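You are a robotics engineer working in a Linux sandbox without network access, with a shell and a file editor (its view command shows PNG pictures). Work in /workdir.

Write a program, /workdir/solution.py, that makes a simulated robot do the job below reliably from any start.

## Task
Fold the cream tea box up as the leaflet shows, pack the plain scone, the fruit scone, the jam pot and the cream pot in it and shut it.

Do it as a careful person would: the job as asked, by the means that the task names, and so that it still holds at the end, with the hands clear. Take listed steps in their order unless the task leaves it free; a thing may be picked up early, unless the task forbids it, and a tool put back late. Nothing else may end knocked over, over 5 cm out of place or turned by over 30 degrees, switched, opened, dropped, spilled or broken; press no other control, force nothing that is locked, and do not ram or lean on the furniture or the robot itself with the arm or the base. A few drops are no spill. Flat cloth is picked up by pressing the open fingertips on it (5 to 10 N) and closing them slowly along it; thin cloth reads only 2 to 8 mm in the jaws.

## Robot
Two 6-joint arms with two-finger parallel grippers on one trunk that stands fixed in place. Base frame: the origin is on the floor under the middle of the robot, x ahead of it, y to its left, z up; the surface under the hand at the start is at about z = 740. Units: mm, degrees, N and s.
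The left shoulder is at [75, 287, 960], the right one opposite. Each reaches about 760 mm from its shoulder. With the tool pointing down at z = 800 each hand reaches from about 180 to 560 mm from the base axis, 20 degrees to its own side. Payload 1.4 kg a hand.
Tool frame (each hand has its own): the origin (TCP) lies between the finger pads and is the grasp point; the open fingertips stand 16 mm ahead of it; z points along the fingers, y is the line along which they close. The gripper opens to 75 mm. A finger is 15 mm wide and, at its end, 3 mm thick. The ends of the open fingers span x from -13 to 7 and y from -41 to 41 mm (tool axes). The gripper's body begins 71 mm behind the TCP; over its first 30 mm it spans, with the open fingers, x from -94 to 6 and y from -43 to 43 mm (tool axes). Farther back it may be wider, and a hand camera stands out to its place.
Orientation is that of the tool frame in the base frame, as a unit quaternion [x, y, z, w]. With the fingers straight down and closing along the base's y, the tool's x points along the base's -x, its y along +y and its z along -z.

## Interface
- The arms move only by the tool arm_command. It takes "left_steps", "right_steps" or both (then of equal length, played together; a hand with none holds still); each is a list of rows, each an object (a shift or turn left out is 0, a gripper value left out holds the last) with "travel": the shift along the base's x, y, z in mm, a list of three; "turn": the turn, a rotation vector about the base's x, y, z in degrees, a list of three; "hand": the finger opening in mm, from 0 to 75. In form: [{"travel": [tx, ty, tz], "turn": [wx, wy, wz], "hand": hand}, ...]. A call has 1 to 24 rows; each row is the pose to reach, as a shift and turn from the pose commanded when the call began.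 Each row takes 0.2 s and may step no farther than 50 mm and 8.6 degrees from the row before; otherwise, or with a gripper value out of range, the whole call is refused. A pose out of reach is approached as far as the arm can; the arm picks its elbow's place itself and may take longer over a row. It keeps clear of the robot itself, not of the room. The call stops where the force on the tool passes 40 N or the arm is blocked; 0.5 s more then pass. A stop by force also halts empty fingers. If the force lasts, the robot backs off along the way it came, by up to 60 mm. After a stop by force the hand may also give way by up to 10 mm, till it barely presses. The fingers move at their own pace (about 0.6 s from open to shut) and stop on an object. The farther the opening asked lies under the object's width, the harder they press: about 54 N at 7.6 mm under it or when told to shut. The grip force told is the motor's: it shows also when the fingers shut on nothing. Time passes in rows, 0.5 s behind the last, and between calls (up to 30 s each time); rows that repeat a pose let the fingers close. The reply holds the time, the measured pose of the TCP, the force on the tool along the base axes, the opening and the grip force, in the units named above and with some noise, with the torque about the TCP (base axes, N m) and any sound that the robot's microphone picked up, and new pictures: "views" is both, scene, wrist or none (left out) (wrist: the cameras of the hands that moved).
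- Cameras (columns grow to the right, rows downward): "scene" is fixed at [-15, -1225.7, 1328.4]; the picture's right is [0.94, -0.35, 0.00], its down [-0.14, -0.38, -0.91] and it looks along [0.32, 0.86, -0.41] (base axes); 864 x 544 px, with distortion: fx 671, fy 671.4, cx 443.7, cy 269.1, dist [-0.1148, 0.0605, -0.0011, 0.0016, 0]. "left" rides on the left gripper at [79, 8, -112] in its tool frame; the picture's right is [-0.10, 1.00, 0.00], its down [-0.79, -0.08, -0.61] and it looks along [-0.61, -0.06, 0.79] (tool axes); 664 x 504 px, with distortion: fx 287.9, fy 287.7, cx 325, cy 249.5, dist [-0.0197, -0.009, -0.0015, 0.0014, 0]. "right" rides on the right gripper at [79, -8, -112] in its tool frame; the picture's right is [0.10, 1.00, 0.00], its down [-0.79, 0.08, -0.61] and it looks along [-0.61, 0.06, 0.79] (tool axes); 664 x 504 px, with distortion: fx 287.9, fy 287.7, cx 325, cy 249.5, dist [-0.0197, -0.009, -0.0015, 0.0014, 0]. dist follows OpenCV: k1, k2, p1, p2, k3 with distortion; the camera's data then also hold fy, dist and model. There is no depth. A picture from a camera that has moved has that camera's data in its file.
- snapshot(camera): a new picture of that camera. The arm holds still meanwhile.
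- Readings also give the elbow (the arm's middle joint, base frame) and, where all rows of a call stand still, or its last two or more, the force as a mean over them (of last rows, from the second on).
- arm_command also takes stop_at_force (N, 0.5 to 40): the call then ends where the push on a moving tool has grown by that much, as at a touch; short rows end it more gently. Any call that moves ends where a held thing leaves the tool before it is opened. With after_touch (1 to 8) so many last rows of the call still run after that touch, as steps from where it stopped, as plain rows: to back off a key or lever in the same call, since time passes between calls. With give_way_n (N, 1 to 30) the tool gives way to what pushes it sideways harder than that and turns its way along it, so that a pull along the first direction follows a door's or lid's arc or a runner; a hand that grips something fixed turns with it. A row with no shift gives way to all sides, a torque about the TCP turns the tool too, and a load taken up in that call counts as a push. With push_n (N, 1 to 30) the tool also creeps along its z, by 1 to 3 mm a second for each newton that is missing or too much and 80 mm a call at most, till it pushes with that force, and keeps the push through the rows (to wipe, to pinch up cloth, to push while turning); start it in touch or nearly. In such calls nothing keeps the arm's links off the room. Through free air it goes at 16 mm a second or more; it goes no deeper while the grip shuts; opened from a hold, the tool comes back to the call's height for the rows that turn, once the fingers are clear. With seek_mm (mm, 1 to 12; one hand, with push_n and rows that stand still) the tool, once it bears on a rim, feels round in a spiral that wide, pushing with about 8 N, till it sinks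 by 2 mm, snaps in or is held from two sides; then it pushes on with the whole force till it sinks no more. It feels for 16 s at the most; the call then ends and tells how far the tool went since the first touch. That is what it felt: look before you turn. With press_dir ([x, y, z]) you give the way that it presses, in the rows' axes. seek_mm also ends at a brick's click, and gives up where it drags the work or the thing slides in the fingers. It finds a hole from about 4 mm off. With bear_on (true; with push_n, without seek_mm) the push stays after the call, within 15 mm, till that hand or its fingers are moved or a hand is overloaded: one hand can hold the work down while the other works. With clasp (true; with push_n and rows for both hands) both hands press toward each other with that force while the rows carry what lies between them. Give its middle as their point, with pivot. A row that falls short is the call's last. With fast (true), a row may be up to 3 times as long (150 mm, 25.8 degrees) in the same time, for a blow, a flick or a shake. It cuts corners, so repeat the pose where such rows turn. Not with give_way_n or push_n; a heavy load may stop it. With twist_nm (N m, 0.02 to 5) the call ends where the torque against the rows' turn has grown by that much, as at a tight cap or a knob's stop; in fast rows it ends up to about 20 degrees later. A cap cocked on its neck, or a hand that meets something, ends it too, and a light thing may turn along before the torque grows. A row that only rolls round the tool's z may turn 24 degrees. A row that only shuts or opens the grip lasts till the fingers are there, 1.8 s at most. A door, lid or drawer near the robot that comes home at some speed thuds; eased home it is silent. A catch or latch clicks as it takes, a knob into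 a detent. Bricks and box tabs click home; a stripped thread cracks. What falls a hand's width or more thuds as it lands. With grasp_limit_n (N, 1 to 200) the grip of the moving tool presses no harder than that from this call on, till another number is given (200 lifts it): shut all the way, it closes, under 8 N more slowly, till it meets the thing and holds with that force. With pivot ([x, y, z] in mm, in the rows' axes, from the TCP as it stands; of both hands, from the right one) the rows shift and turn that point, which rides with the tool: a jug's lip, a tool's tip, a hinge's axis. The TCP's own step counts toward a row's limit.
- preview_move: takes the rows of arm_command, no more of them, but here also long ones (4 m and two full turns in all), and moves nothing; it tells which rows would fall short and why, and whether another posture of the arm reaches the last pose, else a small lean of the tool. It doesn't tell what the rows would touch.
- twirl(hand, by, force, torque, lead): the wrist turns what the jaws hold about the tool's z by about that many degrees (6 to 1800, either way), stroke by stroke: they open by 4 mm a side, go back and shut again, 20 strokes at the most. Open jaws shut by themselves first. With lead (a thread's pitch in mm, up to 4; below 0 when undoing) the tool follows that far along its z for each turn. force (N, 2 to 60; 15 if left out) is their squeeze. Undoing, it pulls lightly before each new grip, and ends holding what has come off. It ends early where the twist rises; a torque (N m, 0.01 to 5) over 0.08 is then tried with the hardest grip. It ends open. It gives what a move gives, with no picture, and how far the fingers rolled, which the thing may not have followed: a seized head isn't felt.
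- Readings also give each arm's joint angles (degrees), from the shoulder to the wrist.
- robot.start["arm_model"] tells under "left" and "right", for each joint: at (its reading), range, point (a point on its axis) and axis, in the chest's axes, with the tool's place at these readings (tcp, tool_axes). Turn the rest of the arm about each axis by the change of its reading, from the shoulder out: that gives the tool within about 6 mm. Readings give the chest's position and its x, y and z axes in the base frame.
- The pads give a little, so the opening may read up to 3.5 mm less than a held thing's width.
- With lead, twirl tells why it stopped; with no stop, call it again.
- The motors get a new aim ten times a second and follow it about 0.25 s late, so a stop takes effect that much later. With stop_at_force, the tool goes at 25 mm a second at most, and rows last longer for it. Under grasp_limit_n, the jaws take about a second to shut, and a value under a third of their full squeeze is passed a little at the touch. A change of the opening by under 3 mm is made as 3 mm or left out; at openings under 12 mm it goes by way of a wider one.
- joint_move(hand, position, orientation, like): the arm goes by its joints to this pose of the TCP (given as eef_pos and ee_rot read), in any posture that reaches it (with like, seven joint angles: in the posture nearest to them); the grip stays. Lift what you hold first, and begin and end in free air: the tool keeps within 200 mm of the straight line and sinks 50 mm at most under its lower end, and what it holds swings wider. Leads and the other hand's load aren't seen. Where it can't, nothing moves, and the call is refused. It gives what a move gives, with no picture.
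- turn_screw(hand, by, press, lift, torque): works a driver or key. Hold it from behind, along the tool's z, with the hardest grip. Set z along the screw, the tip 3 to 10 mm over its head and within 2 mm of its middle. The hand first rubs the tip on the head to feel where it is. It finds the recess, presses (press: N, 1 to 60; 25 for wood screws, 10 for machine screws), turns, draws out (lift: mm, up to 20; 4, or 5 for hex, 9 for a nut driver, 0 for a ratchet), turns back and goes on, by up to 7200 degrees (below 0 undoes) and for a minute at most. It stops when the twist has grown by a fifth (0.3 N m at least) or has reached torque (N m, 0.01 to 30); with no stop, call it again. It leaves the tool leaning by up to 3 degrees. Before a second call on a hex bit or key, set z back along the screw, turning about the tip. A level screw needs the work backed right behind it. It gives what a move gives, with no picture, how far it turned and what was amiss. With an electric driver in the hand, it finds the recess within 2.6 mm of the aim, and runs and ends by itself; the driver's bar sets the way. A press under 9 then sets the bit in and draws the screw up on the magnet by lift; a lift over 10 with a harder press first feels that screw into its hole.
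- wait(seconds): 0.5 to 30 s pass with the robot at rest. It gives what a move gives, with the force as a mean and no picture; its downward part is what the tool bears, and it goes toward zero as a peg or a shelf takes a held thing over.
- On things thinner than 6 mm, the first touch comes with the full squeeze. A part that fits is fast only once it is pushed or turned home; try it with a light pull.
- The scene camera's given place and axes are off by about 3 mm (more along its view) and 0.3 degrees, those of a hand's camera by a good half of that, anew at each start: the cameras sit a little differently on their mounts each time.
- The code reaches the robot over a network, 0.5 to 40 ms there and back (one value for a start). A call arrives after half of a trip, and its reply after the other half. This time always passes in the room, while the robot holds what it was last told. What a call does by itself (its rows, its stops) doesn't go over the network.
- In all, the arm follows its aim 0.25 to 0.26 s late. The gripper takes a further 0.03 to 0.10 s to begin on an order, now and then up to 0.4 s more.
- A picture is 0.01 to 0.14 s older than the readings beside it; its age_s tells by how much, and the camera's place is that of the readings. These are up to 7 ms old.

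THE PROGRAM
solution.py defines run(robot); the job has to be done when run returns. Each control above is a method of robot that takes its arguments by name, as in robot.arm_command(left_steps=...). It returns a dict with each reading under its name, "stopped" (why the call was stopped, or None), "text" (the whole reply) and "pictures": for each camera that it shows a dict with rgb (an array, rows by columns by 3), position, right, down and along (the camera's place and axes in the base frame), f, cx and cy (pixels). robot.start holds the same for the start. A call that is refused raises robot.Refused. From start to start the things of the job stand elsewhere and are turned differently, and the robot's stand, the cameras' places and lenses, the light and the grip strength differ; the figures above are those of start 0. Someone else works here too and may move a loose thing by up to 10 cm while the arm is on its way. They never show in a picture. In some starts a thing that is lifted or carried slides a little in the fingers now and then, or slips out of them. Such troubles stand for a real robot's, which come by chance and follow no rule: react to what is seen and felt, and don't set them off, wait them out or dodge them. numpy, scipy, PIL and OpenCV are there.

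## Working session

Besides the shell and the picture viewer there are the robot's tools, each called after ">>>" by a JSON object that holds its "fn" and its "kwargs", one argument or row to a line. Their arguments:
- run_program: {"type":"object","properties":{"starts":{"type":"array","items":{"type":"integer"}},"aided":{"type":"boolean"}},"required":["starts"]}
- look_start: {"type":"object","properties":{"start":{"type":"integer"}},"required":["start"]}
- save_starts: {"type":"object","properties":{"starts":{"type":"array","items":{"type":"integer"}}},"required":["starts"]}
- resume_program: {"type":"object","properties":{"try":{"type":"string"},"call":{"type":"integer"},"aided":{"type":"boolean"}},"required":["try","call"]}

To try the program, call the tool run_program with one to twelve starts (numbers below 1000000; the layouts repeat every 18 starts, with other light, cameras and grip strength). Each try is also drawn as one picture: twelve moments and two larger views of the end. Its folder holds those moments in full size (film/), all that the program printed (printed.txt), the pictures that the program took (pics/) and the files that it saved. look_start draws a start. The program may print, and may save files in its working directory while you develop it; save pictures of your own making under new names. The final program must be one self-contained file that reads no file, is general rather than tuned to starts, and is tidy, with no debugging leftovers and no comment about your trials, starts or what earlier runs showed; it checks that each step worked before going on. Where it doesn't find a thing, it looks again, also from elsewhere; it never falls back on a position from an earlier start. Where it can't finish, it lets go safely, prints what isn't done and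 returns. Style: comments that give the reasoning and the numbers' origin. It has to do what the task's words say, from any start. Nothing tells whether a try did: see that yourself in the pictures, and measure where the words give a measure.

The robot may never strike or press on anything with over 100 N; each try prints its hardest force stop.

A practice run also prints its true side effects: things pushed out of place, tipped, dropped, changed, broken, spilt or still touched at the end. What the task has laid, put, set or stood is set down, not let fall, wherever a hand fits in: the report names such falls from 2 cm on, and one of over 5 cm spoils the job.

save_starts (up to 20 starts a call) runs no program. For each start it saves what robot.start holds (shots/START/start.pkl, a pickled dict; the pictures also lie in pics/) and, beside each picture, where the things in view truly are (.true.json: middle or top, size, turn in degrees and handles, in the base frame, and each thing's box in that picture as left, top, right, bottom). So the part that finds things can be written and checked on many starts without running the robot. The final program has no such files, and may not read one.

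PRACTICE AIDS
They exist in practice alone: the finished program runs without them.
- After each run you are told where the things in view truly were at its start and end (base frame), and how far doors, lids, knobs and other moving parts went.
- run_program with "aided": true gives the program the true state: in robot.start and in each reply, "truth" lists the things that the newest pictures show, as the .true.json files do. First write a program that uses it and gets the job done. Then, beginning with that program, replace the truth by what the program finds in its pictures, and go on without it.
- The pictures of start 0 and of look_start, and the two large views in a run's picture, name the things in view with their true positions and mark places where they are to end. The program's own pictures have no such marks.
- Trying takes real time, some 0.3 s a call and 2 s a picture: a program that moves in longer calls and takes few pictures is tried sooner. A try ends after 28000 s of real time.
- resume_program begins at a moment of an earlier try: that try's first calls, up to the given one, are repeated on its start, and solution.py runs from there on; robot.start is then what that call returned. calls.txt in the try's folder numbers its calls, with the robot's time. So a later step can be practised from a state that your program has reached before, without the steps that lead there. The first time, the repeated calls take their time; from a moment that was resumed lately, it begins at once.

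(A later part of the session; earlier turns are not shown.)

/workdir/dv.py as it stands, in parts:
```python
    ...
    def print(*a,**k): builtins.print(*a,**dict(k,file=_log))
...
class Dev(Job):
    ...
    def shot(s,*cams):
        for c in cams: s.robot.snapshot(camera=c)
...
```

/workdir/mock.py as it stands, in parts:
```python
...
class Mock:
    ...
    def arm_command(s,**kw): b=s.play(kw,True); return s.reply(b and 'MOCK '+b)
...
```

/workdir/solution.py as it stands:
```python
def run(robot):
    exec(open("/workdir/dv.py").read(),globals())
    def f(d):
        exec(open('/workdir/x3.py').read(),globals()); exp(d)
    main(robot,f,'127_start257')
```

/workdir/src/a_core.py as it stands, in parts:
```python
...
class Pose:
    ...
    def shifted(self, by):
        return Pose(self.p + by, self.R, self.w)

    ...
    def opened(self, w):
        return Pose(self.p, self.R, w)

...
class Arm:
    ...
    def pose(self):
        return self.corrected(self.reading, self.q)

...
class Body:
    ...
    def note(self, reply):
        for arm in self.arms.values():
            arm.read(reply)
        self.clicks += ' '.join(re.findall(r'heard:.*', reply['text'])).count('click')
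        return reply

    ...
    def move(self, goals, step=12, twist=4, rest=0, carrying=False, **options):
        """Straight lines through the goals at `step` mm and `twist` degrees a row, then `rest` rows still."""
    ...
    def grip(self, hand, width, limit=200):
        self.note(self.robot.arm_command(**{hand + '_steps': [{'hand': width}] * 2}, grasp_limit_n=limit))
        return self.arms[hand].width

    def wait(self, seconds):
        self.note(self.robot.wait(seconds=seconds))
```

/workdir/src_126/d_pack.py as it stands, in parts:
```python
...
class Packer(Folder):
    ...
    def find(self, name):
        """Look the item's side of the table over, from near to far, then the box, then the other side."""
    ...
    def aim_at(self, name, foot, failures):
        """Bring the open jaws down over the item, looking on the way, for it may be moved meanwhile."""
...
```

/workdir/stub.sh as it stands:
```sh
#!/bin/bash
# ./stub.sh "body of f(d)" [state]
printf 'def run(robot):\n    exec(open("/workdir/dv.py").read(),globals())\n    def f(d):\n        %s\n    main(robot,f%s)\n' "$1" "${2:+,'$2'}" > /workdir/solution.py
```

>>> {"fn": "resume_program", "kwargs": {
  "try": "127_start257",
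  "call": 341,
  "aided": true
}}

```text
start 257: the program ran to its end; ended at 898 s after 216 calls; force stops 0; side effects: ct plain is still touched; picture: runs/129_start257/film.png
truly, at the start (base frame, mm): cream tea box middle [485.0, -126.0, 741.0], turned -176.0 degrees; plain scone middle [474.0, 262.0, 760.0], turned 147.0 degrees; cream tea box inside top [485.0, -128.0, 743.0], turned -176.0 degrees; fruit scone middle [550.0, 213.0, 760.0], turned -173.0 degrees; jam pot middle [330.0, -477.0, 760.0], turned -113.0 degrees; cream pot middle [413.0, -512.0, 759.0], turned -113.0 degrees; cream tea box right back ear middle [387.0, -242.0, 741.0], turned to 0.0 degrees (shut 90.0, open 0.0); cream tea box right side middle [379.0, -133.0, 741.0], turned to 0.0 degrees (shut 90.0, open 0.0); cream tea box right lid wing middle [403.0, -351.0, 741.0], turned to 0.0 degrees (shut 90.0, open 0.0); cream tea box back wall middle [492.0, -237.0, 741.0], turned to -0.0 degrees (shut 90.0, open 0.0); cream tea box right front ear middle [372.0, -20.0, 741.0], turned to -0.0 degrees (shut 90.0, open 0.0); cream tea box lid middle [498.0, -342.0, 741.0], turned to 0.0 degrees (shut 90.0, open 0.0); cream tea box front wall middle [478.0, -15.0, 741.0], turned to -0.0 degrees (shut 90.0, open 0.0); scone tray middle [512.0, 237.0, 745.0], turned -123.0 degrees; cream tea box left back ear middle [597.0, -229.0, 741.0], turned to 0.0 degrees (shut 90.0, open 0.0); cream tea box wall top middle [476.0, 9.0, 741.0], turned to -0.0 degrees (shut 90.0, open 0.0)
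truly, at the end (base frame, mm): cream tea box middle [385.0, 47.0, 741.0], turned 174.0 degrees; plain scone middle [478.0, 263.0, 760.0], turned 150.0 degrees; cream tea box inside top [385.0, 45.0, 743.0], turned 174.0 degrees; fruit scone middle [550.0, 213.0, 760.0], turned -173.0 degrees; jam pot middle [330.0, -477.0, 760.0], turned -113.0 degrees; cream pot middle [413.0, -512.0, 759.0], turned -113.0 degrees; scone tray middle [512.0, 237.0, 745.0], turned -123.0 degrees; cream tea box lid flap middle [360.0, -191.0, 904.0], turned to 55.9 degrees (shut 90.0, open 0.0); cream tea box front wall middle [394.0, 135.0, 763.0], turned to 89.3 degrees (shut 90.0, open 0.0); cream tea box wall top middle [394.0, 132.0, 785.0], turned to 89.0 degrees (shut 90.0, open 0.0); cream tea box inner wall middle [394.0, 128.0, 763.0], turned to 90.1 degrees (shut 90.0, open 0.0); cream tea box right front ear middle [337.0, 138.0, 763.0], turned to 89.5 degrees (shut 90.0, open 0.0); cream tea box lid middle [366.0, -134.0, 828.0], turned to 3.4 degrees (shut 90.0, open 0.0); cream tea box right lid wing middle [288.0, -117.0, 842.0], turned to 90.3 degrees (shut 90.0, open 0.0); cream tea box left side middle [469.0, 38.0, 763.0], turned to 89.0 degrees (shut 90.0, open 0.0); cream tea box right side middle [301.0, 55.0, 763.0], turned to 89.4 degrees (shut 90.0, open 0.0)
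truly, parts that move: cream tea box right back ear turns from 90 (shut) to 0 (open) degrees: 0 at the start, 0 to 88.3 on the way, 88.3 at the end; cream tea box right side turns from 90 (shut) to 0 (open) degrees: 0 at the start, 0 to 89.4 on the way, 89.4 at the end; cream tea box right lid wing turns from 90 (shut) to 0 (open) degrees: 0 at the start, 0 to 90.3 on the way, 90.3 at the end; cream tea box back wall turns from 90 (shut) to 0 (open) degrees: -0 at the start, -0 to 40.9 on the way, 40.9 at the end; cream tea box right front ear turns from 90 (shut) to 0 (open) degrees: -0 at the start, -0 to 89.5 on the way, 89.5 at the end; cream tea box lid turns from 90 (shut) to 0 (open) degrees: 0 at the start, 0 to 3.4 on the way, 3.4 at the end; cream tea box front wall turns from 90 (shut) to 0 (open) degrees: -0 at the start, -0 to 89.3 on the way, 89.3 at the end; cream tea box left back ear turns from 90 (shut) to 0 (open) degrees: 0 at the start, 0 to 0 on the way, 0 at the end
done
```

```bash
cd /workdir && cut -c1-200 runs/129_start257/log.txt
```

```text
resumed inspect 649.0 649.0
346 654s  see plain [459. 269. 745.] 0.95 err[-2.2 -0.2] z745  
350 657s  see plain [464. 268. 745.] 0.96 err[ 3.  -1.4] z745  
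352 659s  see plain [464. 267. 745.] 0.97 err[ 3.1 -2.7] z745  
A 42 200 None 1.1s 42.6/2.9 42.6/2.7 42.6/2.4 42.6/2.5 42.6/3.2
A 42 200 None 1.2s 42.3/3.8 42.3/3.4 42.3/3.7 42.3/3.6 42.3/3.3
A 42 200 None 1.2s 42.6/2.8 42.6/3.5 42.6/2.9 42.6/2.8 42.6/2.8
B 41 3.5 None 2.8s 43.2/2.5 43.2/2.6 43.2/2.6 43.2/2.3 43.2/2.6
B 41 3.5 None 2.7s 45.3/12.9 42.0/3.9 42.0/3.6 42.0/3.6 42.0/3.5
B 41 3.5 None 2.9s 42.6/3.8 42.3/2.8 42.3/3.4 42.3/3.1 42.3/3.0
B 40 3.5 None 3.4s 42.0/3.0 42.0/2.7 42.0/2.8 42.0/3.4 42.0/3.1
B 40 3.5 None 3.4s 42.0/3.2 42.3/3.9 42.3/3.7 42.3/3.0 42.3/3.0
B 40 3.5 None 2.9s 42.3/4.2 42.3/3.2 42.3/3.4 42.3/3.0 42.3/3.6
B 39 3.5 52 1.6s 43.2/2.9 43.2/2.1 43.2/2.8 43.2/2.5 43.2/2.7
B 39 3.5 52 1.8s 42.3/2.4 42.3/3.1 42.3/2.9 42.3/3.4 42.3/3.2
B 39 3.5 52 1.8s 42.9/2.5 42.9/2.5 42.9/2.2 42.9/2.7 42.9/2.7
B 39 3.5 52 1.8s 42.3/3.3 42.3/3.8 42.3/3.1 42.3/3.8 42.3/3.1
z4 41 200 None 1.1s 41.7/3.3 41.7/4.2
z8 41 200 None 1.2s 41.4/4.1 41.4/4.0
z12 41 200 None 1.2s 41.7/3.5 41.7/3.6
z16 41 200 None 1.6s 41.4/3.5 41.4/3.7
C 0 2 52 1.4s 48.3/1.9 48.3/2.1 48.3/1.7 48.3/2.1 48.3/2.1 48.3/2.1 48.3/2.2
C 0 2 52 1.1s 48.6/1.4 48.6/1.4 48.6/1.2 48.6/1.4 48.6/2.1 48.6/1.3 48.6/1.0
C 0 2 52 1.2s 48.3/3.2 48.0/2.5 48.3/3.0 48.3/2.4 48.3/3.0 48.3/2.2 48.3/2.9
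C 0 2 52 1.1s 48.6/1.8 48.6/2.2 48.6/1.8 48.6/2.2 48.6/2.3 48.6/2.2 48.6/2.2
C 0 2 52 1.2s 48.0/2.1 48.0/2.6 48.0/2.0 48.0/2.7 48.0/2.4 48.0/2.5 48.0/1.9
D 0 3.5 52 1.1s 45.9/2.9 44.7/8.6 42.3/3.1 42.3/3.2 42.3/3.1 42.3/3.0 42.3/3.1
D 0 3.5 52 1.7s 42.3/3.2 42.3/3.3 42.3/3.1 42.3/3.5 42.3/3.1 42.3/3.4 42.3/3.2
D 0 3.5 52 1.3s 46.2/2.7 45.9/2.8 46.2/2.8 46.2/2.8 46.2/2.6 45.9/2.3 46.2/3.2
D 0 3.5 52 1.2s 48.6/2.4 48.6/1.5 41.7/7.5 41.4/3.8 41.4/4.0 41.4/4.0 41.4/4.4
D 0 3.5 52 1.1s 46.2/2.0 46.2/3.0 43.5/6.8 42.6/3.0 42.6/2.6 42.6/3.5 42.6/2.5
E 0 3.5 75 2.7s 47.1/3.0 47.1/2.3 47.1/1.7 47.1/2.3 47.1/2.7 47.1/2.7 47.1/2.8
E 0 3.5 75 3.2s 45.0/2.8 45.0/2.6 45.0/3.5 45.0/4.0 45.0/3.0 45.0/3.5 45.0/3.3
E 0 3.5 75 2.9s 42.3/3.7 42.3/3.0 42.3/2.7 42.3/2.8 42.3/3.1 42.3/3.3 42.3/2.9
```

```bash
cd /workdir && for d in runs/09[4-9]* runs/1[0-2]*; do [ -f $d/log.txt ] && awk -v d=$(basename $d) '/CARRY/{c=$4} (/ slid /||/ bear z/||/^pack the/||/left the tool/) && c!="" {printf "%s %s: %s\n",d,c,substr($0,1,110)} /SHUT_LID/{c=""}' $d/log.txt; done | grep -E " (plain|fruit):" | cut -c1-150 | tail -60
cat > x3.py <<'EOF'
def exp(d):
    name='plain scone'; h='left'; a=d.arms[h]
    foot=d.find(name); grasp,putting=d.aim_at(name,foot,0)
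    d.move({h:[grasp.shifted(34*Z),grasp]},step=8,rest=1)
    def series(tag,target,limit,pre=None,n=3):
        d.grip(h,pre or 75)
        t=d.spy.clock; d.grip(h,target,limit); out=[f'{d.spy.clock-t:.1f}s {a.width}/{a.squeeze}']
        for _ in range(n): Job.wait(d,0.5); out.append(f'{a.width}/{a.squeeze}')
        print(tag,target,limit,pre,*out)
    for _ in range(4): series('A',40.5,200)
    for _ in range(6): series('B',39,5)
    for _ in range(4): series('B',39,5,55)
    for z in (-3,4,8,12,15,18,21,24):
        d.grip(h,75); d.move({h:grasp.shifted(z*Z)},rest=2); series(f'z{z} {a.pose.p[2]-745:.0f}',30,5,55)
EOF
```

```text
102_start198 fruit: 418    bear z 79 w 43.7 [ 7.  4. -6.] tilt 0 
102_start199 plain: 421    bear z 78 w 42.0 [ 9.  5. -4.] tilt 1 
102_start199 fruit: 443    bear z 79 w 40.5 [ 9.  5. -8.] tilt 1 
102_start203 fruit: 431    bear z 76 w 40.8 [  2.   4. -16.] tilt 0 
102_start203 fruit: 432    bear z 77 w 40.8 [  1.  -1. -17.] tilt 0 
102_start203 fruit: 436    bear z 78 w 40.8 [  2.  -0. -17.] tilt 0 
102_start203 fruit: 437    bear z 39 w 40.8 [  2.   0. -18.] tilt 0 
102_start205 plain: 451    bear z 80 w 42.5 [ 6.  5. -5.] tilt 0 
102_start205 fruit: 474    bear z 80 w 43.0 [  6.   4. -10.] tilt 2 
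102_start208 fruit: 400    bear z 79 w 40.9 [  1.   3. -17.] tilt 0 
102_start208 fruit: 401    bear z 81 w 40.9 [  2.  -1. -17.] tilt 0 
102_start208 fruit: 405    bear z 81 w 40.9 [  2.  -0. -17.] tilt 0 
102_start208 fruit: 406    bear z 41 w 40.9 [  2.   1. -18.] tilt 0 
102_start209 plain: 453    bear z 79 w 43.8 [ 6.  4. -5.] tilt 0 
102_start212 plain: 422    bear z 78 w 43.0 [  5.   4. -17.] tilt 1 
102_start212 plain: 423    bear z 79 w 43.0 [  4.   0. -17.] tilt 0 
102_start212 plain: 427    bear z 79 w 43.0 [  4.   0. -17.] tilt 0 
102_start212 plain: 428    bear z 39 w 43.0 [  3.   1. -17.] tilt 0 
102_start213 plain: 459    bear z 80 w 40.7 [  3.   1. -22.] tilt 2 
102_start213 plain: 460    bear z 80 w 40.7 [  1.   0. -21.] tilt 1 
102_start213 plain: 464    bear z 80 w 40.7 [  1.   3. -21.] tilt 1 
102_start213 plain:    ! 465 arm_command ['stopped in row 3 (left hand): the held thing left the tool; the commanded pose is now t
102_start213 plain: 465    bear z 41 w 13.0 [ 22. -15. -27.] tilt 1 
102_start213 plain: pack the plain scone: stopped in row 3 (left hand): the held thing left the tool; the commanded pose is now th
102_start213 fruit: 487    bear z 78 w 42.5 [ 8.  4. -5.] tilt 0 
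102_start215 plain: 467    bear z 78 w 38.9 [  5.   1. -25.] tilt 0 
102_start215 plain: 468    bear z 80 w 38.9 [  4.  -2. -25.] tilt 3 
102_start215 plain: 472    bear z 80 w 38.9 [  4.  -1. -25.] tilt 10 
102_start215 plain: 473    bear z 41 w 38.9 [  3.   0. -26.] tilt 1 
104_start215 plain:    ! 468 arm_command ['stopped in row 5 (left hand): the held thing left the tool; the commanded pose is now t
104_start215 plain: 468    bear z 71 w 31.7 [  6.   0. -51.] tilt 0 
104_start215 plain: pack the plain scone: stopped in row 5 (left hand): the held thing left the tool; the commanded pose is now th
107_start216 plain: 395    bear z 80 w 43.6 [ 6.  5. -4.] tilt 0 
107_start216 fruit: 425    bear z 81 w 43.9 [ 7.  4. -5.] tilt 0 
107_start217 plain: 399    bear z 80 w 42.2 [ 6.  4. -5.] tilt 0 
107_start218 fruit: 486    bear z 80 w 43.2 [ 7. -4. -5.] tilt 1 
107_start218 fruit: 490    bear z 81 w 43.2 [ 6. -4. -6.] tilt 1 
107_start222 fruit: 424    bear z 82 w 43.5 [ 8.  3. -5.] tilt 0 
107_start223 plain: 424    bear z 80 w 42.2 [ 7.  4. -4.] tilt 0 
107_start223 fruit: 451    bear z 79 w 41.2 [ 6.  5. -4.] tilt 0 
113_start225 plain: 385    bear z 83 w 41.1 [10.  1. -7.] tilt 0 
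113_start225 fruit: 411    bear z 82 w 40.5 [ 9. -0. -7.] tilt 0 
113_start225 fruit: 416    slid 6 true 8 w 40.5 40.5
113_start225 fruit: 417    bear z 89 w 40.5 [  4.  -1. -13.] tilt 1 
113_start225 fruit: 418    bear z 55 w 40.5 [  4.  -1. -13.] tilt 1 
113_start225 fruit: 419    slid 8 true 8 w 40.5 40.5
118_start230 fruit: 421    bear z 81 w 43.2 [ 8.  1. -5.] tilt 0 
118_start232 plain: 353    bear z 81 w 42.2 [ 6.  3. -5.] tilt 0 
118_start235 fruit: 359    bear z 81 w 43.4 [ 7.  3. -5.] tilt 0 
119_start243 plain: 352    bear z 81 w 42.2 [ 8.  2. -6.] tilt 0 
125_start244 fruit: 528    slid 0 true 12 w 40.0 40.2
125_start244 fruit: 535    slid 0 true 12 w 40.0 40.2
125_start244 fruit: 538    slid 0 true 6 w 40.0 40.2
125_start248 fruit: 382    bear z 80 w 42.3 [ 7.  1. -3.] tilt 0 
125_start249 plain: 351    bear z 83 w 40.1 [  1.  -0. -24.] tilt 1 
125_start249 plain: 352    bear z 54 w 40.1 [  1.  -0. -23.] tilt 1 
125_start249 plain: 353    slid 15 true 17 w 40.1 44.6
127_start253 plain: 331    bear z 80 w 42.5 [ 7.  3. -5.] tilt 0 
127_start253 fruit: 357    bear z 81 w 43.6 [ 8.  2. -5.] tilt 0 
127_start259 fruit: 469    bear z 79 w 42.2 [ 7.  1. -4.] tilt 0 
```

>>> {"fn": "resume_program", "kwargs": {
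  "try": "127_start257",
  "call": 341,
  "aided": true
}}

```text
start 257: the program ran to its end; ended at 821 s after 138 calls; force stops 0; side effects: ct plain broken; picture: runs/130_start257/film.png
truly, at the start (base frame, mm): cream tea box middle [485.0, -126.0, 741.0], turned -176.0 degrees; plain scone middle [474.0, 262.0, 760.0], turned 147.0 degrees; cream tea box inside top [485.0, -128.0, 743.0], turned -176.0 degrees; fruit scone middle [550.0, 213.0, 760.0], turned -173.0 degrees; jam pot middle [330.0, -477.0, 760.0], turned -113.0 degrees; cream pot middle [413.0, -512.0, 759.0], turned -113.0 degrees; cream tea box right back ear middle [387.0, -242.0, 741.0], turned to 0.0 degrees (shut 90.0, open 0.0); cream tea box right side middle [379.0, -133.0, 741.0], turned to 0.0 degrees (shut 90.0, open 0.0); cream tea box right lid wing middle [403.0, -351.0, 741.0], turned to 0.0 degrees (shut 90.0, open 0.0); cream tea box back wall middle [492.0, -237.0, 741.0], turned to -0.0 degrees (shut 90.0, open 0.0); cream tea box right front ear middle [372.0, -20.0, 741.0], turned to -0.0 degrees (shut 90.0, open 0.0); cream tea box lid middle [498.0, -342.0, 741.0], turned to 0.0 degrees (shut 90.0, open 0.0); cream tea box front wall middle [478.0, -15.0, 741.0], turned to -0.0 degrees (shut 90.0, open 0.0); scone tray middle [512.0, 237.0, 745.0], turned -123.0 degrees; cream tea box left back ear middle [597.0, -229.0, 741.0], turned to 0.0 degrees (shut 90.0, open 0.0); cream tea box wall top middle [476.0, 9.0, 741.0], turned to -0.0 degrees (shut 90.0, open 0.0)
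truly, at the end (base frame, mm): cream tea box middle [385.0, 47.0, 741.0], turned 174.0 degrees; plain scone middle [477.0, 264.0, 760.0], turned 150.0 degrees; cream tea box inside top [385.0, 45.0, 743.0], turned 174.0 degrees; fruit scone middle [550.0, 213.0, 760.0], turned -173.0 degrees; jam pot middle [330.0, -477.0, 760.0], turned -113.0 degrees; cream pot middle [413.0, -512.0, 759.0], turned -113.0 degrees; scone tray middle [512.0, 237.0, 745.0], turned -123.0 degrees; cream tea box lid flap middle [360.0, -191.0, 904.0], turned to 55.9 degrees (shut 90.0, open 0.0); cream tea box front wall middle [394.0, 135.0, 763.0], turned to 89.3 degrees (shut 90.0, open 0.0); cream tea box wall top middle [394.0, 132.0, 785.0], turned to 89.0 degrees (shut 90.0, open 0.0); cream tea box inner wall middle [394.0, 128.0, 763.0], turned to 90.1 degrees (shut 90.0, open 0.0); cream tea box right front ear middle [337.0, 138.0, 763.0], turned to 89.5 degrees (shut 90.0, open 0.0); cream tea box lid middle [366.0, -134.0, 828.0], turned to 3.4 degrees (shut 90.0, open 0.0); cream tea box right lid wing middle [288.0, -117.0, 842.0], turned to 90.3 degrees (shut 90.0, open 0.0); cream tea box left side middle [469.0, 38.0, 763.0], turned to 89.0 degrees (shut 90.0, open 0.0); cream tea box right side middle [301.0, 55.0, 763.0], turned to 89.4 degrees (shut 90.0, open 0.0)
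truly, parts that move: cream tea box right back ear turns from 90 (shut) to 0 (open) degrees: 0 at the start, 0 to 88.3 on the way, 88.3 at the end; cream tea box right side turns from 90 (shut) to 0 (open) degrees: 0 at the start, 0 to 89.4 on the way, 89.4 at the end; cream tea box right lid wing turns from 90 (shut) to 0 (open) degrees: 0 at the start, 0 to 90.3 on the way, 90.3 at the end; cream tea box back wall turns from 90 (shut) to 0 (open) degrees: -0 at the start, -0 to 40.9 on the way, 40.9 at the end; cream tea box right front ear turns from 90 (shut) to 0 (open) degrees: -0 at the start, -0 to 89.5 on the way, 89.5 at the end; cream tea box lid turns from 90 (shut) to 0 (open) degrees: 0 at the start, 0 to 3.4 on the way, 3.4 at the end; cream tea box front wall turns from 90 (shut) to 0 (open) degrees: -0 at the start, -0 to 89.3 on the way, 89.3 at the end; cream tea box left back ear turns from 90 (shut) to 0 (open) degrees: 0 at the start, 0 to 0 on the way, 0 at the end
done
```

```bash
cd /workdir && cut -c1-200 runs/130_start257/log.txt
```

```text
resumed inspect 649.0 649.0
346 654s  see plain [459. 269. 745.] 0.95 err[-1.9 -0.7] z745  
350 657s  see plain [465. 268. 745.] 0.96 err[ 3.2 -1.4] z745  
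352 659s  see plain [464. 267. 745.] 0.97 err[ 3.1 -2.6] z745  
   ! 355 arm_command ['stopped in row 2 (left hand): the held thing left the tool; the commanded pose is now the measured one']
A 40.5 200 None 1.0s 40.2/4.9 40.5/4.5 40.5/4.0 40.5/4.5
   ! 360 arm_command ['stopped in row 2 (left hand): the held thing left the tool; the commanded pose is now the measured one']
A 40.5 200 None 1.0s 38.7/6.2 34.5/18.2 36.9/27.7 40.8/1.7
   ! 365 arm_command ['stopped in row 2 (left hand): the held thing left the tool; the commanded pose is now the measured one']
A 40.5 200 None 0.9s 39.3/1.6 39.3/2.6 39.6/3.3 39.3/2.0
   ! 370 arm_command ['stopped in row 2 (left hand): the held thing left the tool; the commanded pose is now the measured one']
A 40.5 200 None 1.2s 39.9/3.2 39.9/3.0 39.9/3.1 39.9/3.3
   ! 375 arm_command ['stopped in row 2 (left hand): the held thing left the tool; the commanded pose is now the measured one']
B 39 5 None 3.4s 39.0/2.6 39.0/2.7 39.0/2.7 39.3/3.2
   ! 380 arm_command ['stopped in row 2 (left hand): the held thing left the tool; the commanded pose is now the measured one']
B 39 5 None 3.2s 39.9/3.5 39.6/2.9 39.6/3.2 39.6/3.0
   ! 385 arm_command ['stopped in row 2 (left hand): the held thing left the tool; the commanded pose is now the measured one']
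B 39 5 None 3.2s 37.5/3.0 37.5/2.4 37.5/2.9 37.5/2.4
   ! 390 arm_command ['stopped in row 2 (left hand): the held thing left the tool; the commanded pose is now the measured one']
B 39 5 None 3.2s 37.5/2.8 37.5/2.7 37.5/2.3 37.5/2.4
   ! 395 arm_command ['stopped in row 2 (left hand): the held thing left the tool; the commanded pose is now the measured one']
B 39 5 None 3.3s 48.9/0.0 38.7/2.3 39.3/0.0 32.4/14.8
B 39 5 None 2.9s 39.6/2.9 39.0/2.5 39.0/2.3 39.0/1.9
   ! 405 arm_command ['stopped in row 2 (left hand): the held thing left the tool; the commanded pose is now the measured one']
B 39 5 55 1.9s 39.3/2.8 39.0/1.5 39.3/2.3 39.3/2.3
B 39 5 55 1.8s 38.4/2.0 38.1/1.2 38.1/1.0 38.1/1.2
B 39 5 55 2.2s 39.0/2.4 39.0/2.0 39.0/1.8 39.0/2.5
   ! 420 arm_command ['stopped in row 2 (left hand): the held thing left the tool; the commanded pose is now the measured one']
B 39 5 55 2.4s 39.3/2.8 39.0/2.1 39.0/2.4 39.0/1.1
z-3 18 30 5 55 1.9s 36.0/4.2 32.7/14.7 33.3/6.8 33.3/7.0
z4 23 30 5 55 1.9s 36.0/3.9 32.7/9.0 32.7/7.5 32.7/7.9
z8 27 30 5 55 1.9s 35.7/3.6 33.6/18.5 32.4/7.4 32.4/7.2
z12 31 30 5 55 1.9s 35.4/10.5 33.9/4.3 33.9/4.7 33.9/4.6
z15 34 30 5 55 1.9s 35.4/10.7 33.6/4.7 33.6/4.7 33.6/4.9
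z18 37 30 5 55 1.9s 35.1/7.7 34.2/3.9 34.2/3.6 34.2/3.9
z21 40 30 5 55 2.3s 30.3/0.5 30.3/0.5 30.3/0.0 30.3/0.3
z24 43 30 5 55 2.3s 29.7/0.1 29.7/0.0 29.7/0.1 29.7/0.0
```

```bash
cd /workdir
cat > x3.py <<'EOF'
def exp(d):
    rng=np.random.default_rng(1); h='left'; a=d.arms[h]
    for name,final in (('plain scone',42),('fruit scone',41.2)):
        foot=d.find(name); grasp,putting=d.aim_at(name,foot,0)
        d.move({h:[grasp.shifted(34*Z),grasp]},step=8,rest=1)
        out=[]
        for i in range(24):
            g=grasp.shifted(grasp.R[:,1]*rng.uniform(-3,3)); d.move({h:g.opened(64)},rest=2)
            t=d.spy.clock
            r=d.note(d.robot.arm_command(left_steps=[{'hand':float(w)} for w in final+3.4*np.arange(5,-1,-1)],grasp_limit_n=200))
            s=[f'{a.width}/{a.squeeze}']; t=d.spy.clock-t
            for _ in range(2): Job.wait(d,0.5); s.append(f'{a.width}/{a.squeeze}')
            if i%4==0:
                try: d.move({h:g.shifted(12*Z)},rest=2,carrying=True); s.append(f'up{a.width}/{a.squeeze}'); d.move({h:g},step=4,rest=2,carrying=True)
                except Trouble as e: s.append(str(e)[:50])
            print(name[0],f'{t:.1f}s',*s,'STOP' if r['stopped'] else '')
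            d.grip(h,64)
        d.grip(h,75); d.move({h:grasp.shifted(65*Z)})
EOF
./stub.sh "exec(open('/workdir/x3.py').read(),globals()); exp(d)" 127_start257; diff -r src src_126
```

```text
diff -r src/a_core.py src_126/a_core.py
289,295d288
<     def aloft(self, hand, pose, height):
<         """The pose raised to a height, and leant toward the shoulder as far as it takes to stay within reach."""
<         arm, pose = self.arms[hand], self.raised(pose, height)
<         axis = unit(np.cross(Z, arm.points[0] - pose.p))
<         leant = (Pose(pose.p, turn(axis, lean) @ pose.R, pose.w) for lean in (0, 8, 16, 24))
<         return next((p for p in leant if arm.stretch(arm.as_read(p)) < 511), pose)
< 
302c295
<                 a, b = (self.aloft(h, p, heights.get(h, self.SAFE)) for p in (now, goal))
---
>                 a, b = (self.raised(p, heights.get(h, self.SAFE)) for p in (now, goal))
```

>>> {"fn": "resume_program", "kwargs": {
  "try": "127_start257",
  "call": 341,
  "aided": true
}}

```text
start 257: the program ran to its end; ended at 1023 s after 289 calls; force stops 0; side effects: ct plain broken; ct fruit broken; picture: runs/131_start257/film.png
truly, at the start (base frame, mm): cream tea box middle [485.0, -126.0, 741.0], turned -176.0 degrees; plain scone middle [474.0, 262.0, 760.0], turned 147.0 degrees; cream tea box inside top [485.0, -128.0, 743.0], turned -176.0 degrees; fruit scone middle [550.0, 213.0, 760.0], turned -173.0 degrees; jam pot middle [330.0, -477.0, 760.0], turned -113.0 degrees; cream pot middle [413.0, -512.0, 759.0], turned -113.0 degrees; cream tea box right back ear middle [387.0, -242.0, 741.0], turned to 0.0 degrees (shut 90.0, open 0.0); cream tea box right side middle [379.0, -133.0, 741.0], turned to 0.0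 degrees (shut 90.0, open 0.0); cream tea box right lid wing middle [403.0, -351.0, 741.0], turned to 0.0 degrees (shut 90.0, open 0.0); cream tea box back wall middle [492.0, -237.0, 741.0], turned to -0.0 degrees (shut 90.0, open 0.0); cream tea box right front ear middle [372.0, -20.0, 741.0], turned to -0.0 degrees (shut 90.0, open 0.0); cream tea box lid middle [498.0, -342.0, 741.0], turned to 0.0 degrees (shut 90.0, open 0.0); cream tea box front wall middle [478.0, -15.0, 741.0], turned to -0.0 degrees (shut 90.0, open 0.0); scone tray middle [512.0, 237.0, 745.0], turned -123.0 degrees; cream tea box left back ear middle [597.0, -229.0, 741.0], turned to 0.0 degrees (shut 90.0, open 0.0); cream tea box wall top middle [476.0, 9.0, 741.0], turned to -0.0 degrees (shut 90.0, open 0.0)
truly, at the end (base frame, mm): cream tea box middle [385.0, 47.0, 741.0], turned 174.0 degrees; plain scone middle [478.0, 264.0, 760.0], turned 149.0 degrees; cream tea box inside top [385.0, 45.0, 743.0], turned 174.0 degrees; fruit scone middle [550.0, 215.0, 760.0], turned -165.0 degrees; jam pot middle [330.0, -477.0, 760.0], turned -113.0 degrees; cream pot middle [413.0, -512.0, 759.0], turned -113.0 degrees; scone tray middle [512.0, 237.0, 745.0], turned -123.0 degrees; cream tea box lid flap middle [360.0, -191.0, 904.0], turned to 55.9 degrees (shut 90.0, open 0.0); cream tea box wall top middle [394.0, 132.0, 785.0], turned to 89.0 degrees (shut 90.0, open 0.0); cream tea box front wall middle [394.0, 135.0, 763.0], turned to 89.3 degrees (shut 90.0, open 0.0); cream tea box inner wall middle [394.0, 128.0, 763.0], turned to 90.1 degrees (shut 90.0, open 0.0); cream tea box left side middle [469.0, 38.0, 763.0], turned to 89.0 degrees (shut 90.0, open 0.0); cream tea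 box lid middle [366.0, -134.0, 828.0], turned to 3.4 degrees (shut 90.0, open 0.0); cream tea box right lid wing middle [288.0, -117.0, 842.0], turned to 90.3 degrees (shut 90.0, open 0.0); cream tea box right front ear middle [337.0, 138.0, 763.0], turned to 89.5 degrees (shut 90.0, open 0.0); cream tea box left back ear middle [436.0, -43.0, 763.0], turned to 93.6 degrees (shut 90.0, open 0.0)
truly, parts that move: cream tea box right back ear turns from 90 (shut) to 0 (open) degrees: 0 at the start, 0 to 88.3 on the way, 88.3 at the end; cream tea box right side turns from 90 (shut) to 0 (open) degrees: 0 at the start, 0 to 89.4 on the way, 89.4 at the end; cream tea box right lid wing turns from 90 (shut) to 0 (open) degrees: 0 at the start, 0 to 90.3 on the way, 90.3 at the end; cream tea box back wall turns from 90 (shut) to 0 (open) degrees: -0 at the start, -0 to 40.9 on the way, 40.9 at the end; cream tea box right front ear turns from 90 (shut) to 0 (open) degrees: -0 at the start, -0 to 89.5 on the way, 89.5 at the end; cream tea box lid turns from 90 (shut) to 0 (open) degrees: 0 at the start, 0 to 3.4 on the way, 3.4 at the end; cream tea box front wall turns from 90 (shut) to 0 (open) degrees: -0 at the start, -0 to 89.3 on the way, 89.3 at the end; cream tea box left back ear turns from 90 (shut) to 0 (open) degrees: 0 at the start, 0 to 93.6 on the way, 93.6 at the end
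done
```

```bash
cd /workdir && cut -c1-140 $(ls -d runs/* | tail -1)/log.txt
```

```text
resumed inspect 649.0 649.0
346 654s  see plain [459. 269. 745.] 0.95 err[-2.1 -0.8] z745  
350 657s  see plain [464. 268. 745.] 0.97 err[ 2.9 -1.9] z745  
352 659s  see plain [465. 267. 745.] 0.97 err[ 3.2 -2.7] z745  
   ! 355 arm_command ['stopped in row 6 (left hand): the held thing left the tool; the commanded pose is now the measured one']
p 6.8s 40.2/5.3 36.6/22.2 42.3/1.2 up42.0/1.6 STOP
   ! 362 arm_command ['stopped in row 6 (left hand): the held thing left the tool; the commanded pose is now the measured one']
p 2.1s 40.8/1.2 40.8/1.2 40.8/1.8 STOP
   ! 367 arm_command ['stopped in row 6 (left hand): the held thing left the tool; the commanded pose is now the measured one']
p 2.2s 42.0/1.9 42.3/2.0 42.0/1.0 STOP
p 1.9s 42.3/1.3 42.3/0.7 42.3/1.2 
   ! 377 arm_command ['stopped in row 6 (left hand): the held thing left the tool; the commanded pose is now the measured one']
p 2.1s 41.1/1.2 41.1/1.9 41.1/2.1 up41.1/1.9 STOP
p 1.9s 42.3/0.6 42.3/1.1 42.3/1.7 
   ! 389 arm_command ['stopped in row 6 (left hand): the held thing left the tool; the commanded pose is now the measured one']
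p 2.1s 40.8/1.9 40.8/1.9 40.8/1.2 STOP
p 1.7s 42.0/1.5 42.0/0.8 42.0/0.6 
p 1.9s 42.3/0.7 42.3/1.2 42.3/1.1 up42.3/1.3 
   ! 406 arm_command ['stopped in row 6 (left hand): the held thing left the tool; the commanded pose is now the measured one']
p 2.0s 41.1/1.4 41.1/1.4 41.1/1.6 STOP
   ! 411 arm_command ['stopped in row 6 (left hand): the held thing left the tool; the commanded pose is now the measured one']
p 1.9s 41.1/1.9 41.1/1.4 40.8/1.2 STOP
p 1.8s 42.0/1.1 42.0/1.0 42.0/0.5 
   ! 421 arm_command ['stopped in row 6 (left hand): the held thing left the tool; the commanded pose is now the measured one']
p 2.1s 40.8/2.3 40.8/1.6 40.8/1.6 up40.8/1.9 STOP
p 2.0s 42.0/0.9 42.0/0.8 42.0/0.9 
   ! 433 arm_command ['stopped in row 6 (left hand): the held thing left the tool; the commanded pose is now the measured one']
p 2.0s 40.2/1.9 40.2/1.8 40.2/1.5 STOP
   ! 438 arm_command ['stopped in row 6 (left hand): the held thing left the tool; the commanded pose is now the measured one']
p 2.1s 41.1/1.3 41.1/1.4 41.1/1.3 STOP
p 2.0s 42.3/1.3 42.3/1.7 42.3/1.4 up42.3/0.6 
   ! 450 arm_command ['stopped in row 6 (left hand): the held thing left the tool; the commanded pose is now the measured one']
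p 2.1s 41.1/1.9 41.1/1.0 41.1/1.7 STOP
p 1.9s 42.3/1.9 42.3/0.9 42.0/0.6 
   ! 460 arm_command ['stopped in row 6 (left hand): the held thing left the tool; the commanded pose is now the measured one']
p 1.8s 40.8/2.1 40.8/1.2 40.8/1.8 STOP
   ! 468 arm_command ['stopped in row 1 (left hand): the held thing left the tool; the commanded pose is now the measured one']
p 1.9s 42.0/1.2 42.0/0.4 42.0/0.7 stopped in row 1 (left hand): the held thing left  
p 2.3s 42.3/1.1 42.3/0.9 42.3/1.3 
   ! 476 arm_command ['stopped in row 6 (left hand): the held thing left the tool; the commanded pose is now the measured one']
p 2.0s 41.1/2.2 40.8/1.8 41.1/1.9 STOP
   ! 481 arm_command ['stopped in row 6 (left hand): the held thing left the tool; the commanded pose is now the measured one']
p 1.9s 41.1/2.5 41.1/3.5 41.1/2.4 STOP
489 839s  see fruit [534. 222. 745.] 0.94 err[-4.8 -0.6] z745  
493 842s  see fruit [540. 220. 745.] 0.92 err[ 1.1 -2.3] z745  
495 844s  see fruit [540. 220. 745.] 0.94 err[ 1.1 -2.6] z745  
   ! 498 arm_command ['stopped in row 6 (left hand): the held thing left the tool; the commanded pose is now the measured one']
f 2.0s 39.9/5.9 39.9/6.6 39.9/6.6 up39.9/6.9 STOP
   ! 505 arm_command ['stopped in row 6 (left hand): the held thing left the tool; the commanded pose is now the measured one']
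f 2.3s 40.8/5.4 40.8/5.1 40.8/4.8 STOP
   ! 510 arm_command ['stopped in row 6 (left hand): the held thing left the tool; the commanded pose is now the measured one']
f 1.9s 39.9/6.6 39.9/6.2 39.9/7.0 STOP
   ! 515 arm_command ['stopped in row 6 (left hand): the held thing left the tool; the commanded pose is now the measured one']
f 2.0s 41.1/4.4 41.1/4.6 41.1/4.0 STOP
   ! 520 arm_command ['stopped in row 6 (left hand): the held thing left the tool; the commanded pose is now the measured one']
f 1.9s 39.9/6.1 39.9/5.8 39.9/6.2 up39.9/6.0 STOP
   ! 527 arm_command ['stopped in row 6 (left hand): the held thing left the tool; the commanded pose is now the measured one']
f 2.8s 41.4/0.7 41.4/0.8 41.4/1.2 STOP
f 2.0s 40.5/1.7 40.5/1.3 40.5/1.9 
   ! 537 arm_command ['stopped in row 6 (left hand): the held thing left the tool; the commanded pose is now the measured one']
f 2.1s 40.5/1.6 40.5/1.4 40.5/1.6 STOP
   ! 542 arm_command ['stopped in row 6 (left hand): the held thing left the tool; the commanded pose is now the measured one']
f 2.2s 40.5/1.9 40.5/2.1 40.5/2.5 up40.5/2.4 STOP
   ! 549 arm_command ['stopped in row 6 (left hand): the held thing left the tool; the commanded pose is now the measured one']
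f 2.1s 40.5/2.6 40.2/1.9 40.2/1.9 STOP
   ! 554 arm_command ['stopped in row 6 (left hand): the held thing left the tool; the commanded pose is now the measured one']
f 2.1s 40.8/2.6 40.8/2.8 40.5/2.1 STOP
   ! 559 arm_command ['stopped in row 6 (left hand): the held thing left the tool; the commanded pose is now the measured one']
f 2.2s 41.1/2.6 41.4/2.3 41.1/2.5 STOP
   ! 564 arm_command ['stopped in row 6 (left hand): the held thing left the tool; the commanded pose is now the measured one']
f 2.3s 39.6/3.5 39.9/2.8 39.6/2.7 up39.6/2.5 STOP
   ! 571 arm_command ['stopped in row 6 (left hand): the held thing left the tool; the commanded pose is now the measured one']
f 1.9s 40.5/2.5 40.5/2.2 40.5/2.6 STOP
   ! 576 arm_command ['stopped in row 6 (left hand): the held thing left the tool; the commanded pose is now the measured one']
f 2.1s 40.5/2.1 40.8/2.9 40.5/2.7 STOP
   ! 581 arm_command ['stopped in row 6 (left hand): the held thing left the tool; the commanded pose is now the measured one']
f 2.2s 40.5/1.8 40.5/1.6 40.5/1.6 STOP
   ! 586 arm_command ['stopped in row 6 (left hand): the held thing left the tool; the commanded pose is now the measured one']
f 2.2s 40.8/3.2 40.8/2.8 40.5/2.8 up40.8/3.4 STOP
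   ! 593 arm_command ['stopped in row 6 (left hand): the held thing left the tool; the commanded pose is now the measured one']
f 2.2s 41.1/1.5 41.1/1.4 41.1/1.6 STOP
f 2.3s 41.4/2.3 41.4/2.6 41.4/3.0 
   ! 603 arm_command ['stopped in row 6 (left hand): the held thing left the tool; the commanded pose is now the measured one']
f 2.0s 40.5/2.0 40.5/2.1 40.5/1.4 STOP
   ! 608 arm_command ['stopped in row 6 (left hand): the held thing left the tool; the commanded pose is now the measured one']
f 2.2s 40.5/3.4 40.5/2.5 40.5/2.2 up40.5/3.5 STOP
   ! 615 arm_command ['stopped in row 6 (left hand): the held thing left the tool; the commanded pose is now the measured one']
f 2.0s 40.5/2.1 40.5/1.8 40.8/3.2 STOP
   ! 620 arm_command ['stopped in row 6 (left hand): the held thing left the tool; the commanded pose is now the measured one']
f 2.2s 40.5/2.5 40.5/3.1 40.5/1.7 STOP
   ! 625 arm_command ['stopped in row 6 (left hand): the held thing left the tool; the commanded pose is now the measured one']
f 2.2s 40.8/3.1 40.8/3.2 40.8/2.9 STOP
```

```bash
cd /workdir
cat > x3.py <<'EOF'
def exp(d):
    rng=np.random.default_rng(1); h='left'; a=d.arms[h]
    for name,limits in (('plain scone',[2]*20),('fruit scone',[1.5]*8+[1]*4+[2.5]*10)):
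        foot=d.find(name); grasp,putting=d.aim_at(name,foot,0)
        d.move({h:[grasp.shifted(34*Z),grasp]},step=8,rest=1)
        for i,limit in enumerate(limits):
            g=grasp.shifted(grasp.R[:,1]*rng.uniform(-3,3)); d.move({h:g.opened(75 if i%2 else 62)},rest=2,grasp_limit_n=200)
            t=d.spy.clock
            r=d.note(d.robot.arm_command(left_steps=[{'hand':0}]*2,grasp_limit_n=limit))
            s=[f'{a.width}/{a.squeeze}']; t=d.spy.clock-t
            for _ in range(2): Job.wait(d,0.7); s.append(f'{a.width}/{a.squeeze}')
            try:
                d.move({h:[g.shifted(25*Z),g.shifted(25*Z+40*Y),g.shifted(25*Z)]},step=28,rest=2,carrying=True); s.append(f'up{a.width}/{a.squeeze}')
                if i%4==0: d.shot('left'); s.append(f"z{d.spy.T[name]['foot_top_z'][0]-a.pose.p[2]:.0f} t{d.spy.T[name]['tilt']}")
                d.move({h:g.shifted(Z)},step=6,rest=2,carrying=True); s.append(f'dn{a.width}/{a.squeeze}')
            except Trouble as e: s.append(str(e)[:50])
            print(name[0],limit,f'{t:.1f}s',*s,'STOP' if r['stopped'] else '')
            d.grip(h,62)
        d.grip(h,75); d.move({h:grasp.shifted(65*Z)})
EOF
```

```text
(no output)
```

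>>> {"fn": "resume_program", "kwargs": {
  "try": "127_start257",
  "call": 341,
  "aided": true
}}

```text
start 257: the program ran to its end; ended at 1142 s after 331 calls; force stops 0; side effects: none; picture: runs/132_start257/film.png
truly, at the start (base frame, mm): cream tea box middle [485.0, -126.0, 741.0], turned -176.0 degrees; plain scone middle [474.0, 262.0, 760.0], turned 147.0 degrees; cream tea box inside top [485.0, -128.0, 743.0], turned -176.0 degrees; fruit scone middle [550.0, 213.0, 760.0], turned -173.0 degrees; jam pot middle [330.0, -477.0, 760.0], turned -113.0 degrees; cream pot middle [413.0, -512.0, 759.0], turned -113.0 degrees; cream tea box right back ear middle [387.0, -242.0, 741.0], turned to 0.0 degrees (shut 90.0, open 0.0); cream tea box right side middle [379.0, -133.0, 741.0], turned to 0.0 degrees (shut 90.0, open 0.0); cream tea box right lid wing middle [403.0, -351.0, 741.0], turned to 0.0 degrees (shut 90.0, open 0.0); cream tea box back wall middle [492.0, -237.0, 741.0], turned to -0.0 degrees (shut 90.0, open 0.0); cream tea box right front ear middle [372.0, -20.0, 741.0], turned to -0.0 degrees (shut 90.0, open 0.0); cream tea box lid middle [498.0, -342.0, 741.0], turned to 0.0 degrees (shut 90.0, open 0.0); cream tea box front wall middle [478.0, -15.0, 741.0], turned to -0.0 degrees (shut 90.0, open 0.0); scone tray middle [512.0, 237.0, 745.0], turned -123.0 degrees; cream tea box left back ear middle [597.0, -229.0, 741.0], turned to 0.0 degrees (shut 90.0, open 0.0); cream tea box wall top middle [476.0, 9.0, 741.0], turned to -0.0 degrees (shut 90.0, open 0.0)
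truly, at the end (base frame, mm): cream tea box middle [385.0, 47.0, 741.0], turned 174.0 degrees; plain scone middle [465.0, 263.0, 760.0], turned 149.0 degrees; cream tea box inside top [385.0, 45.0, 743.0], turned 174.0 degrees; fruit scone middle [530.0, 219.0, 760.0], turned -172.0 degrees; jam pot middle [330.0, -477.0, 760.0], turned -113.0 degrees; cream pot middle [413.0, -512.0, 759.0], turned -113.0 degrees; scone tray middle [512.0, 238.0, 745.0], turned -123.0 degrees; cream tea box lid flap middle [360.0, -191.0, 904.0], turned to 55.9 degrees (shut 90.0, open 0.0); cream tea box wall top middle [394.0, 132.0, 785.0], turned to 89.0 degrees (shut 90.0, open 0.0); cream tea box front wall middle [394.0, 135.0, 763.0], turned to 89.3 degrees (shut 90.0, open 0.0); cream tea box inner wall middle [394.0, 128.0, 763.0], turned to 90.1 degrees (shut 90.0, open 0.0); cream tea box left side middle [469.0, 38.0, 763.0], turned to 89.0 degrees (shut 90.0, open 0.0); cream tea box lid middle [366.0, -134.0, 828.0], turned to 3.4 degrees (shut 90.0, open 0.0); cream tea box right lid wing middle [288.0, -117.0, 842.0], turned to 90.3 degrees (shut 90.0, open 0.0); cream tea box right front ear middle [337.0, 138.0, 763.0], turned to 89.5 degrees (shut 90.0, open 0.0); cream tea box left back ear middle [436.0, -43.0, 763.0], turned to 93.6 degrees (shut 90.0, open 0.0)
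truly, parts that move: cream tea box right back ear turns from 90 (shut) to 0 (open) degrees: 0 at the start, 0 to 88.3 on the way, 88.3 at the end; cream tea box right side turns from 90 (shut) to 0 (open) degrees: 0 at the start, 0 to 89.4 on the way, 89.4 at the end; cream tea box right lid wing turns from 90 (shut) to 0 (open) degrees: 0 at the start, 0 to 90.3 on the way, 90.3 at the end; cream tea box back wall turns from 90 (shut) to 0 (open) degrees: -0 at the start, -0 to 40.9 on the way, 40.9 at the end; cream tea box right front ear turns from 90 (shut) to 0 (open) degrees: -0 at the start, -0 to 89.5 on the way, 89.5 at the end; cream tea box lid turns from 90 (shut) to 0 (open) degrees: 0 at the start, 0 to 3.4 on the way, 3.4 at the end; cream tea box front wall turns from 90 (shut) to 0 (open) degrees: -0 at the start, -0 to 89.3 on the way, 89.3 at the end; cream tea box left back ear turns from 90 (shut) to 0 (open) degrees: 0 at the start, 0 to 93.6 on the way, 93.6 at the end
done
```

```bash
cd /workdir && cut -c1-140 $(ls -d runs/* | tail -1)/log.txt
```

```text
resumed inspect 649.0 649.0
346 654s  see plain [459. 269. 745.] 0.95 err[-2.  -0.8] z745  
350 657s  see plain [464. 268. 745.] 0.97 err[ 3.  -1.2] z745  
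352 659s  see plain [465. 268. 745.] 0.98 err[ 3.1 -1.5] z745  
p 2 2.7s 42.0/4.3 41.7/3.8 41.7/3.8 up41.7/3.3 z-20 t0 dn41.7/3.4 
p 2 2.6s 44.4/1.9 44.4/1.5 44.4/1.5 up44.4/1.7 dn44.4/1.7 
p 2 1.9s 47.7/2.1 47.7/2.3 47.7/1.0 up47.7/2.5 dn47.7/2.3 
p 2 3.2s 43.2/2.2 43.2/2.5 43.2/2.7 up43.2/2.4 dn43.2/2.4 
p 2 2.4s 43.2/2.7 42.9/2.5 42.9/2.9 up42.9/2.7 z-20 t0 dn42.9/2.3 
p 2 2.7s 43.8/2.0 43.5/1.5 43.5/2.5 up43.5/2.1 dn43.5/2.7 
p 2 2.0s 46.2/1.8 46.2/3.0 46.2/1.5 up46.2/2.0 dn46.2/2.3 
p 2 2.7s 48.3/1.7 48.3/2.3 48.6/2.1 up48.6/2.3 dn48.6/2.0 
p 2 1.9s 46.8/1.7 47.1/2.4 47.1/2.4 up47.1/2.0 z-22 t0 dn47.1/2.2 
p 2 3.0s 44.7/4.0 44.4/2.8 44.4/2.3 up44.4/2.3 dn44.4/1.6 
p 2 2.5s 42.0/4.1 41.7/3.5 41.7/3.6 up41.7/3.4 dn41.7/3.4 
p 2 2.7s 47.1/1.6 47.1/2.3 47.1/1.4 up47.1/2.1 dn42.3/3.3 
p 2 2.2s 43.8/2.5 43.8/2.1 43.8/2.3 up43.8/2.2 z-21 t0 dn43.8/2.1 
p 2 2.7s 48.0/1.4 48.3/2.7 48.3/2.2 up48.3/2.6 dn48.3/3.0 
p 2 2.4s 42.9/3.2 42.9/2.7 42.9/2.6 up42.9/2.9 dn42.9/2.8 
p 2 2.8s 43.8/2.9 43.5/2.1 43.5/2.3 up43.5/2.3 dn43.5/1.8 
p 2 1.9s 44.1/2.3 44.1/2.0 44.1/1.6 up44.1/1.4 z-20 t0 dn44.1/1.7 
p 2 3.2s 44.1/2.0 44.1/1.7 44.1/1.8 up44.1/1.6 dn44.1/2.1 
p 2 1.7s 43.8/2.5 43.8/1.7 43.8/2.2 up43.8/2.1 dn43.8/1.9 
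p 2 2.8s 43.5/3.7 43.5/2.5 43.5/2.1 up43.5/1.9 dn43.5/2.6 
503 890s  see fruit [533. 222. 745.] 0.93 err[-5.2 -0. ] z745  
507 893s  see fruit [540. 220. 745.] 0.92 err[ 1.5 -2.3] z745  
509 895s  see fruit [540. 219. 745.] 0.92 err[ 1.3 -3.2] z745  
f 1.5 1.8s 45.3/1.7 45.3/2.1 45.3/1.5 up45.3/1.4 z-20 t0 dn45.3/2.1 
f 1.5 2.6s 45.0/3.6 44.7/2.5 44.7/2.1 up44.4/1.5 dn44.4/2.4 
f 1.5 1.7s 46.8/1.1 46.8/0.9 46.8/0.7 up46.8/0.6 dn46.8/0.9 
f 1.5 3.2s 43.5/3.5 43.5/2.4 43.5/2.4 up43.5/2.8 dn43.5/2.4 
f 1.5 1.8s 45.3/2.6 45.0/1.8 45.0/1.7 up45.0/1.4 z-19 t0 dn45.0/1.5 
f 1.5 2.5s 45.0/3.2 44.4/1.7 44.4/2.3 up44.4/2.3 dn44.4/2.2 
f 1.5 2.5s 42.6/3.5 42.3/3.3 42.3/3.4 up42.3/3.8 dn42.3/3.4 
f 1.5 3.3s 43.5/2.5 43.5/2.5 43.5/2.9 up43.5/3.1 dn43.5/2.8 
f 1 2.0s 46.8/0.6 46.8/1.1 46.8/0.8 up46.8/0.1 z-20 t1 dn46.8/1.0 
f 1 2.7s 47.1/2.0 47.1/0.8 47.1/1.1 up47.1/0.5 dn47.1/0.5 
f 1 2.3s 45.0/1.7 45.0/1.9 45.0/1.4 up45.0/1.9 dn45.0/1.8 
f 1 2.7s 48.3/0.5 48.3/0.5 48.3/0.8 up47.4/0.5 dn47.4/0.7 
f 2.5 1.7s 44.4/4.0 44.1/2.0 44.1/2.6 up44.1/1.8 z-20 t0 dn44.1/2.1 
f 2.5 2.7s 43.8/2.9 43.5/2.6 43.5/2.9 up43.5/2.7 dn43.5/1.9 
f 2.5 2.0s 42.9/3.1 42.6/3.1 42.6/3.3 up42.6/2.9 dn42.6/3.3 
f 2.5 2.9s 44.1/1.5 44.1/2.0 44.1/2.0 up44.1/1.6 dn44.1/1.7 
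f 2.5 2.0s 42.9/3.4 42.9/2.4 42.9/2.7 up42.9/2.9 z-20 t0 dn42.9/2.2 
f 2.5 2.7s 43.5/2.0 43.5/2.0 43.5/2.0 up43.5/2.1 dn43.5/2.2 
f 2.5 1.9s 43.2/1.9 43.2/2.3 43.2/2.2 up43.2/2.3 dn43.2/2.4 
f 2.5 2.7s 42.0/4.5 41.7/3.1 41.7/2.5 up41.7/2.4 dn41.7/2.6 
f 2.5 2.2s 41.4/10.0 39.0/3.9 39.0/4.3 up39.0/3.8 z-21 t0 dn39.0/4.5 
f 2.5 2.8s 41.7/3.2 41.7/1.9 41.7/1.7 up41.7/2.4 dn41.7/1.5 
```

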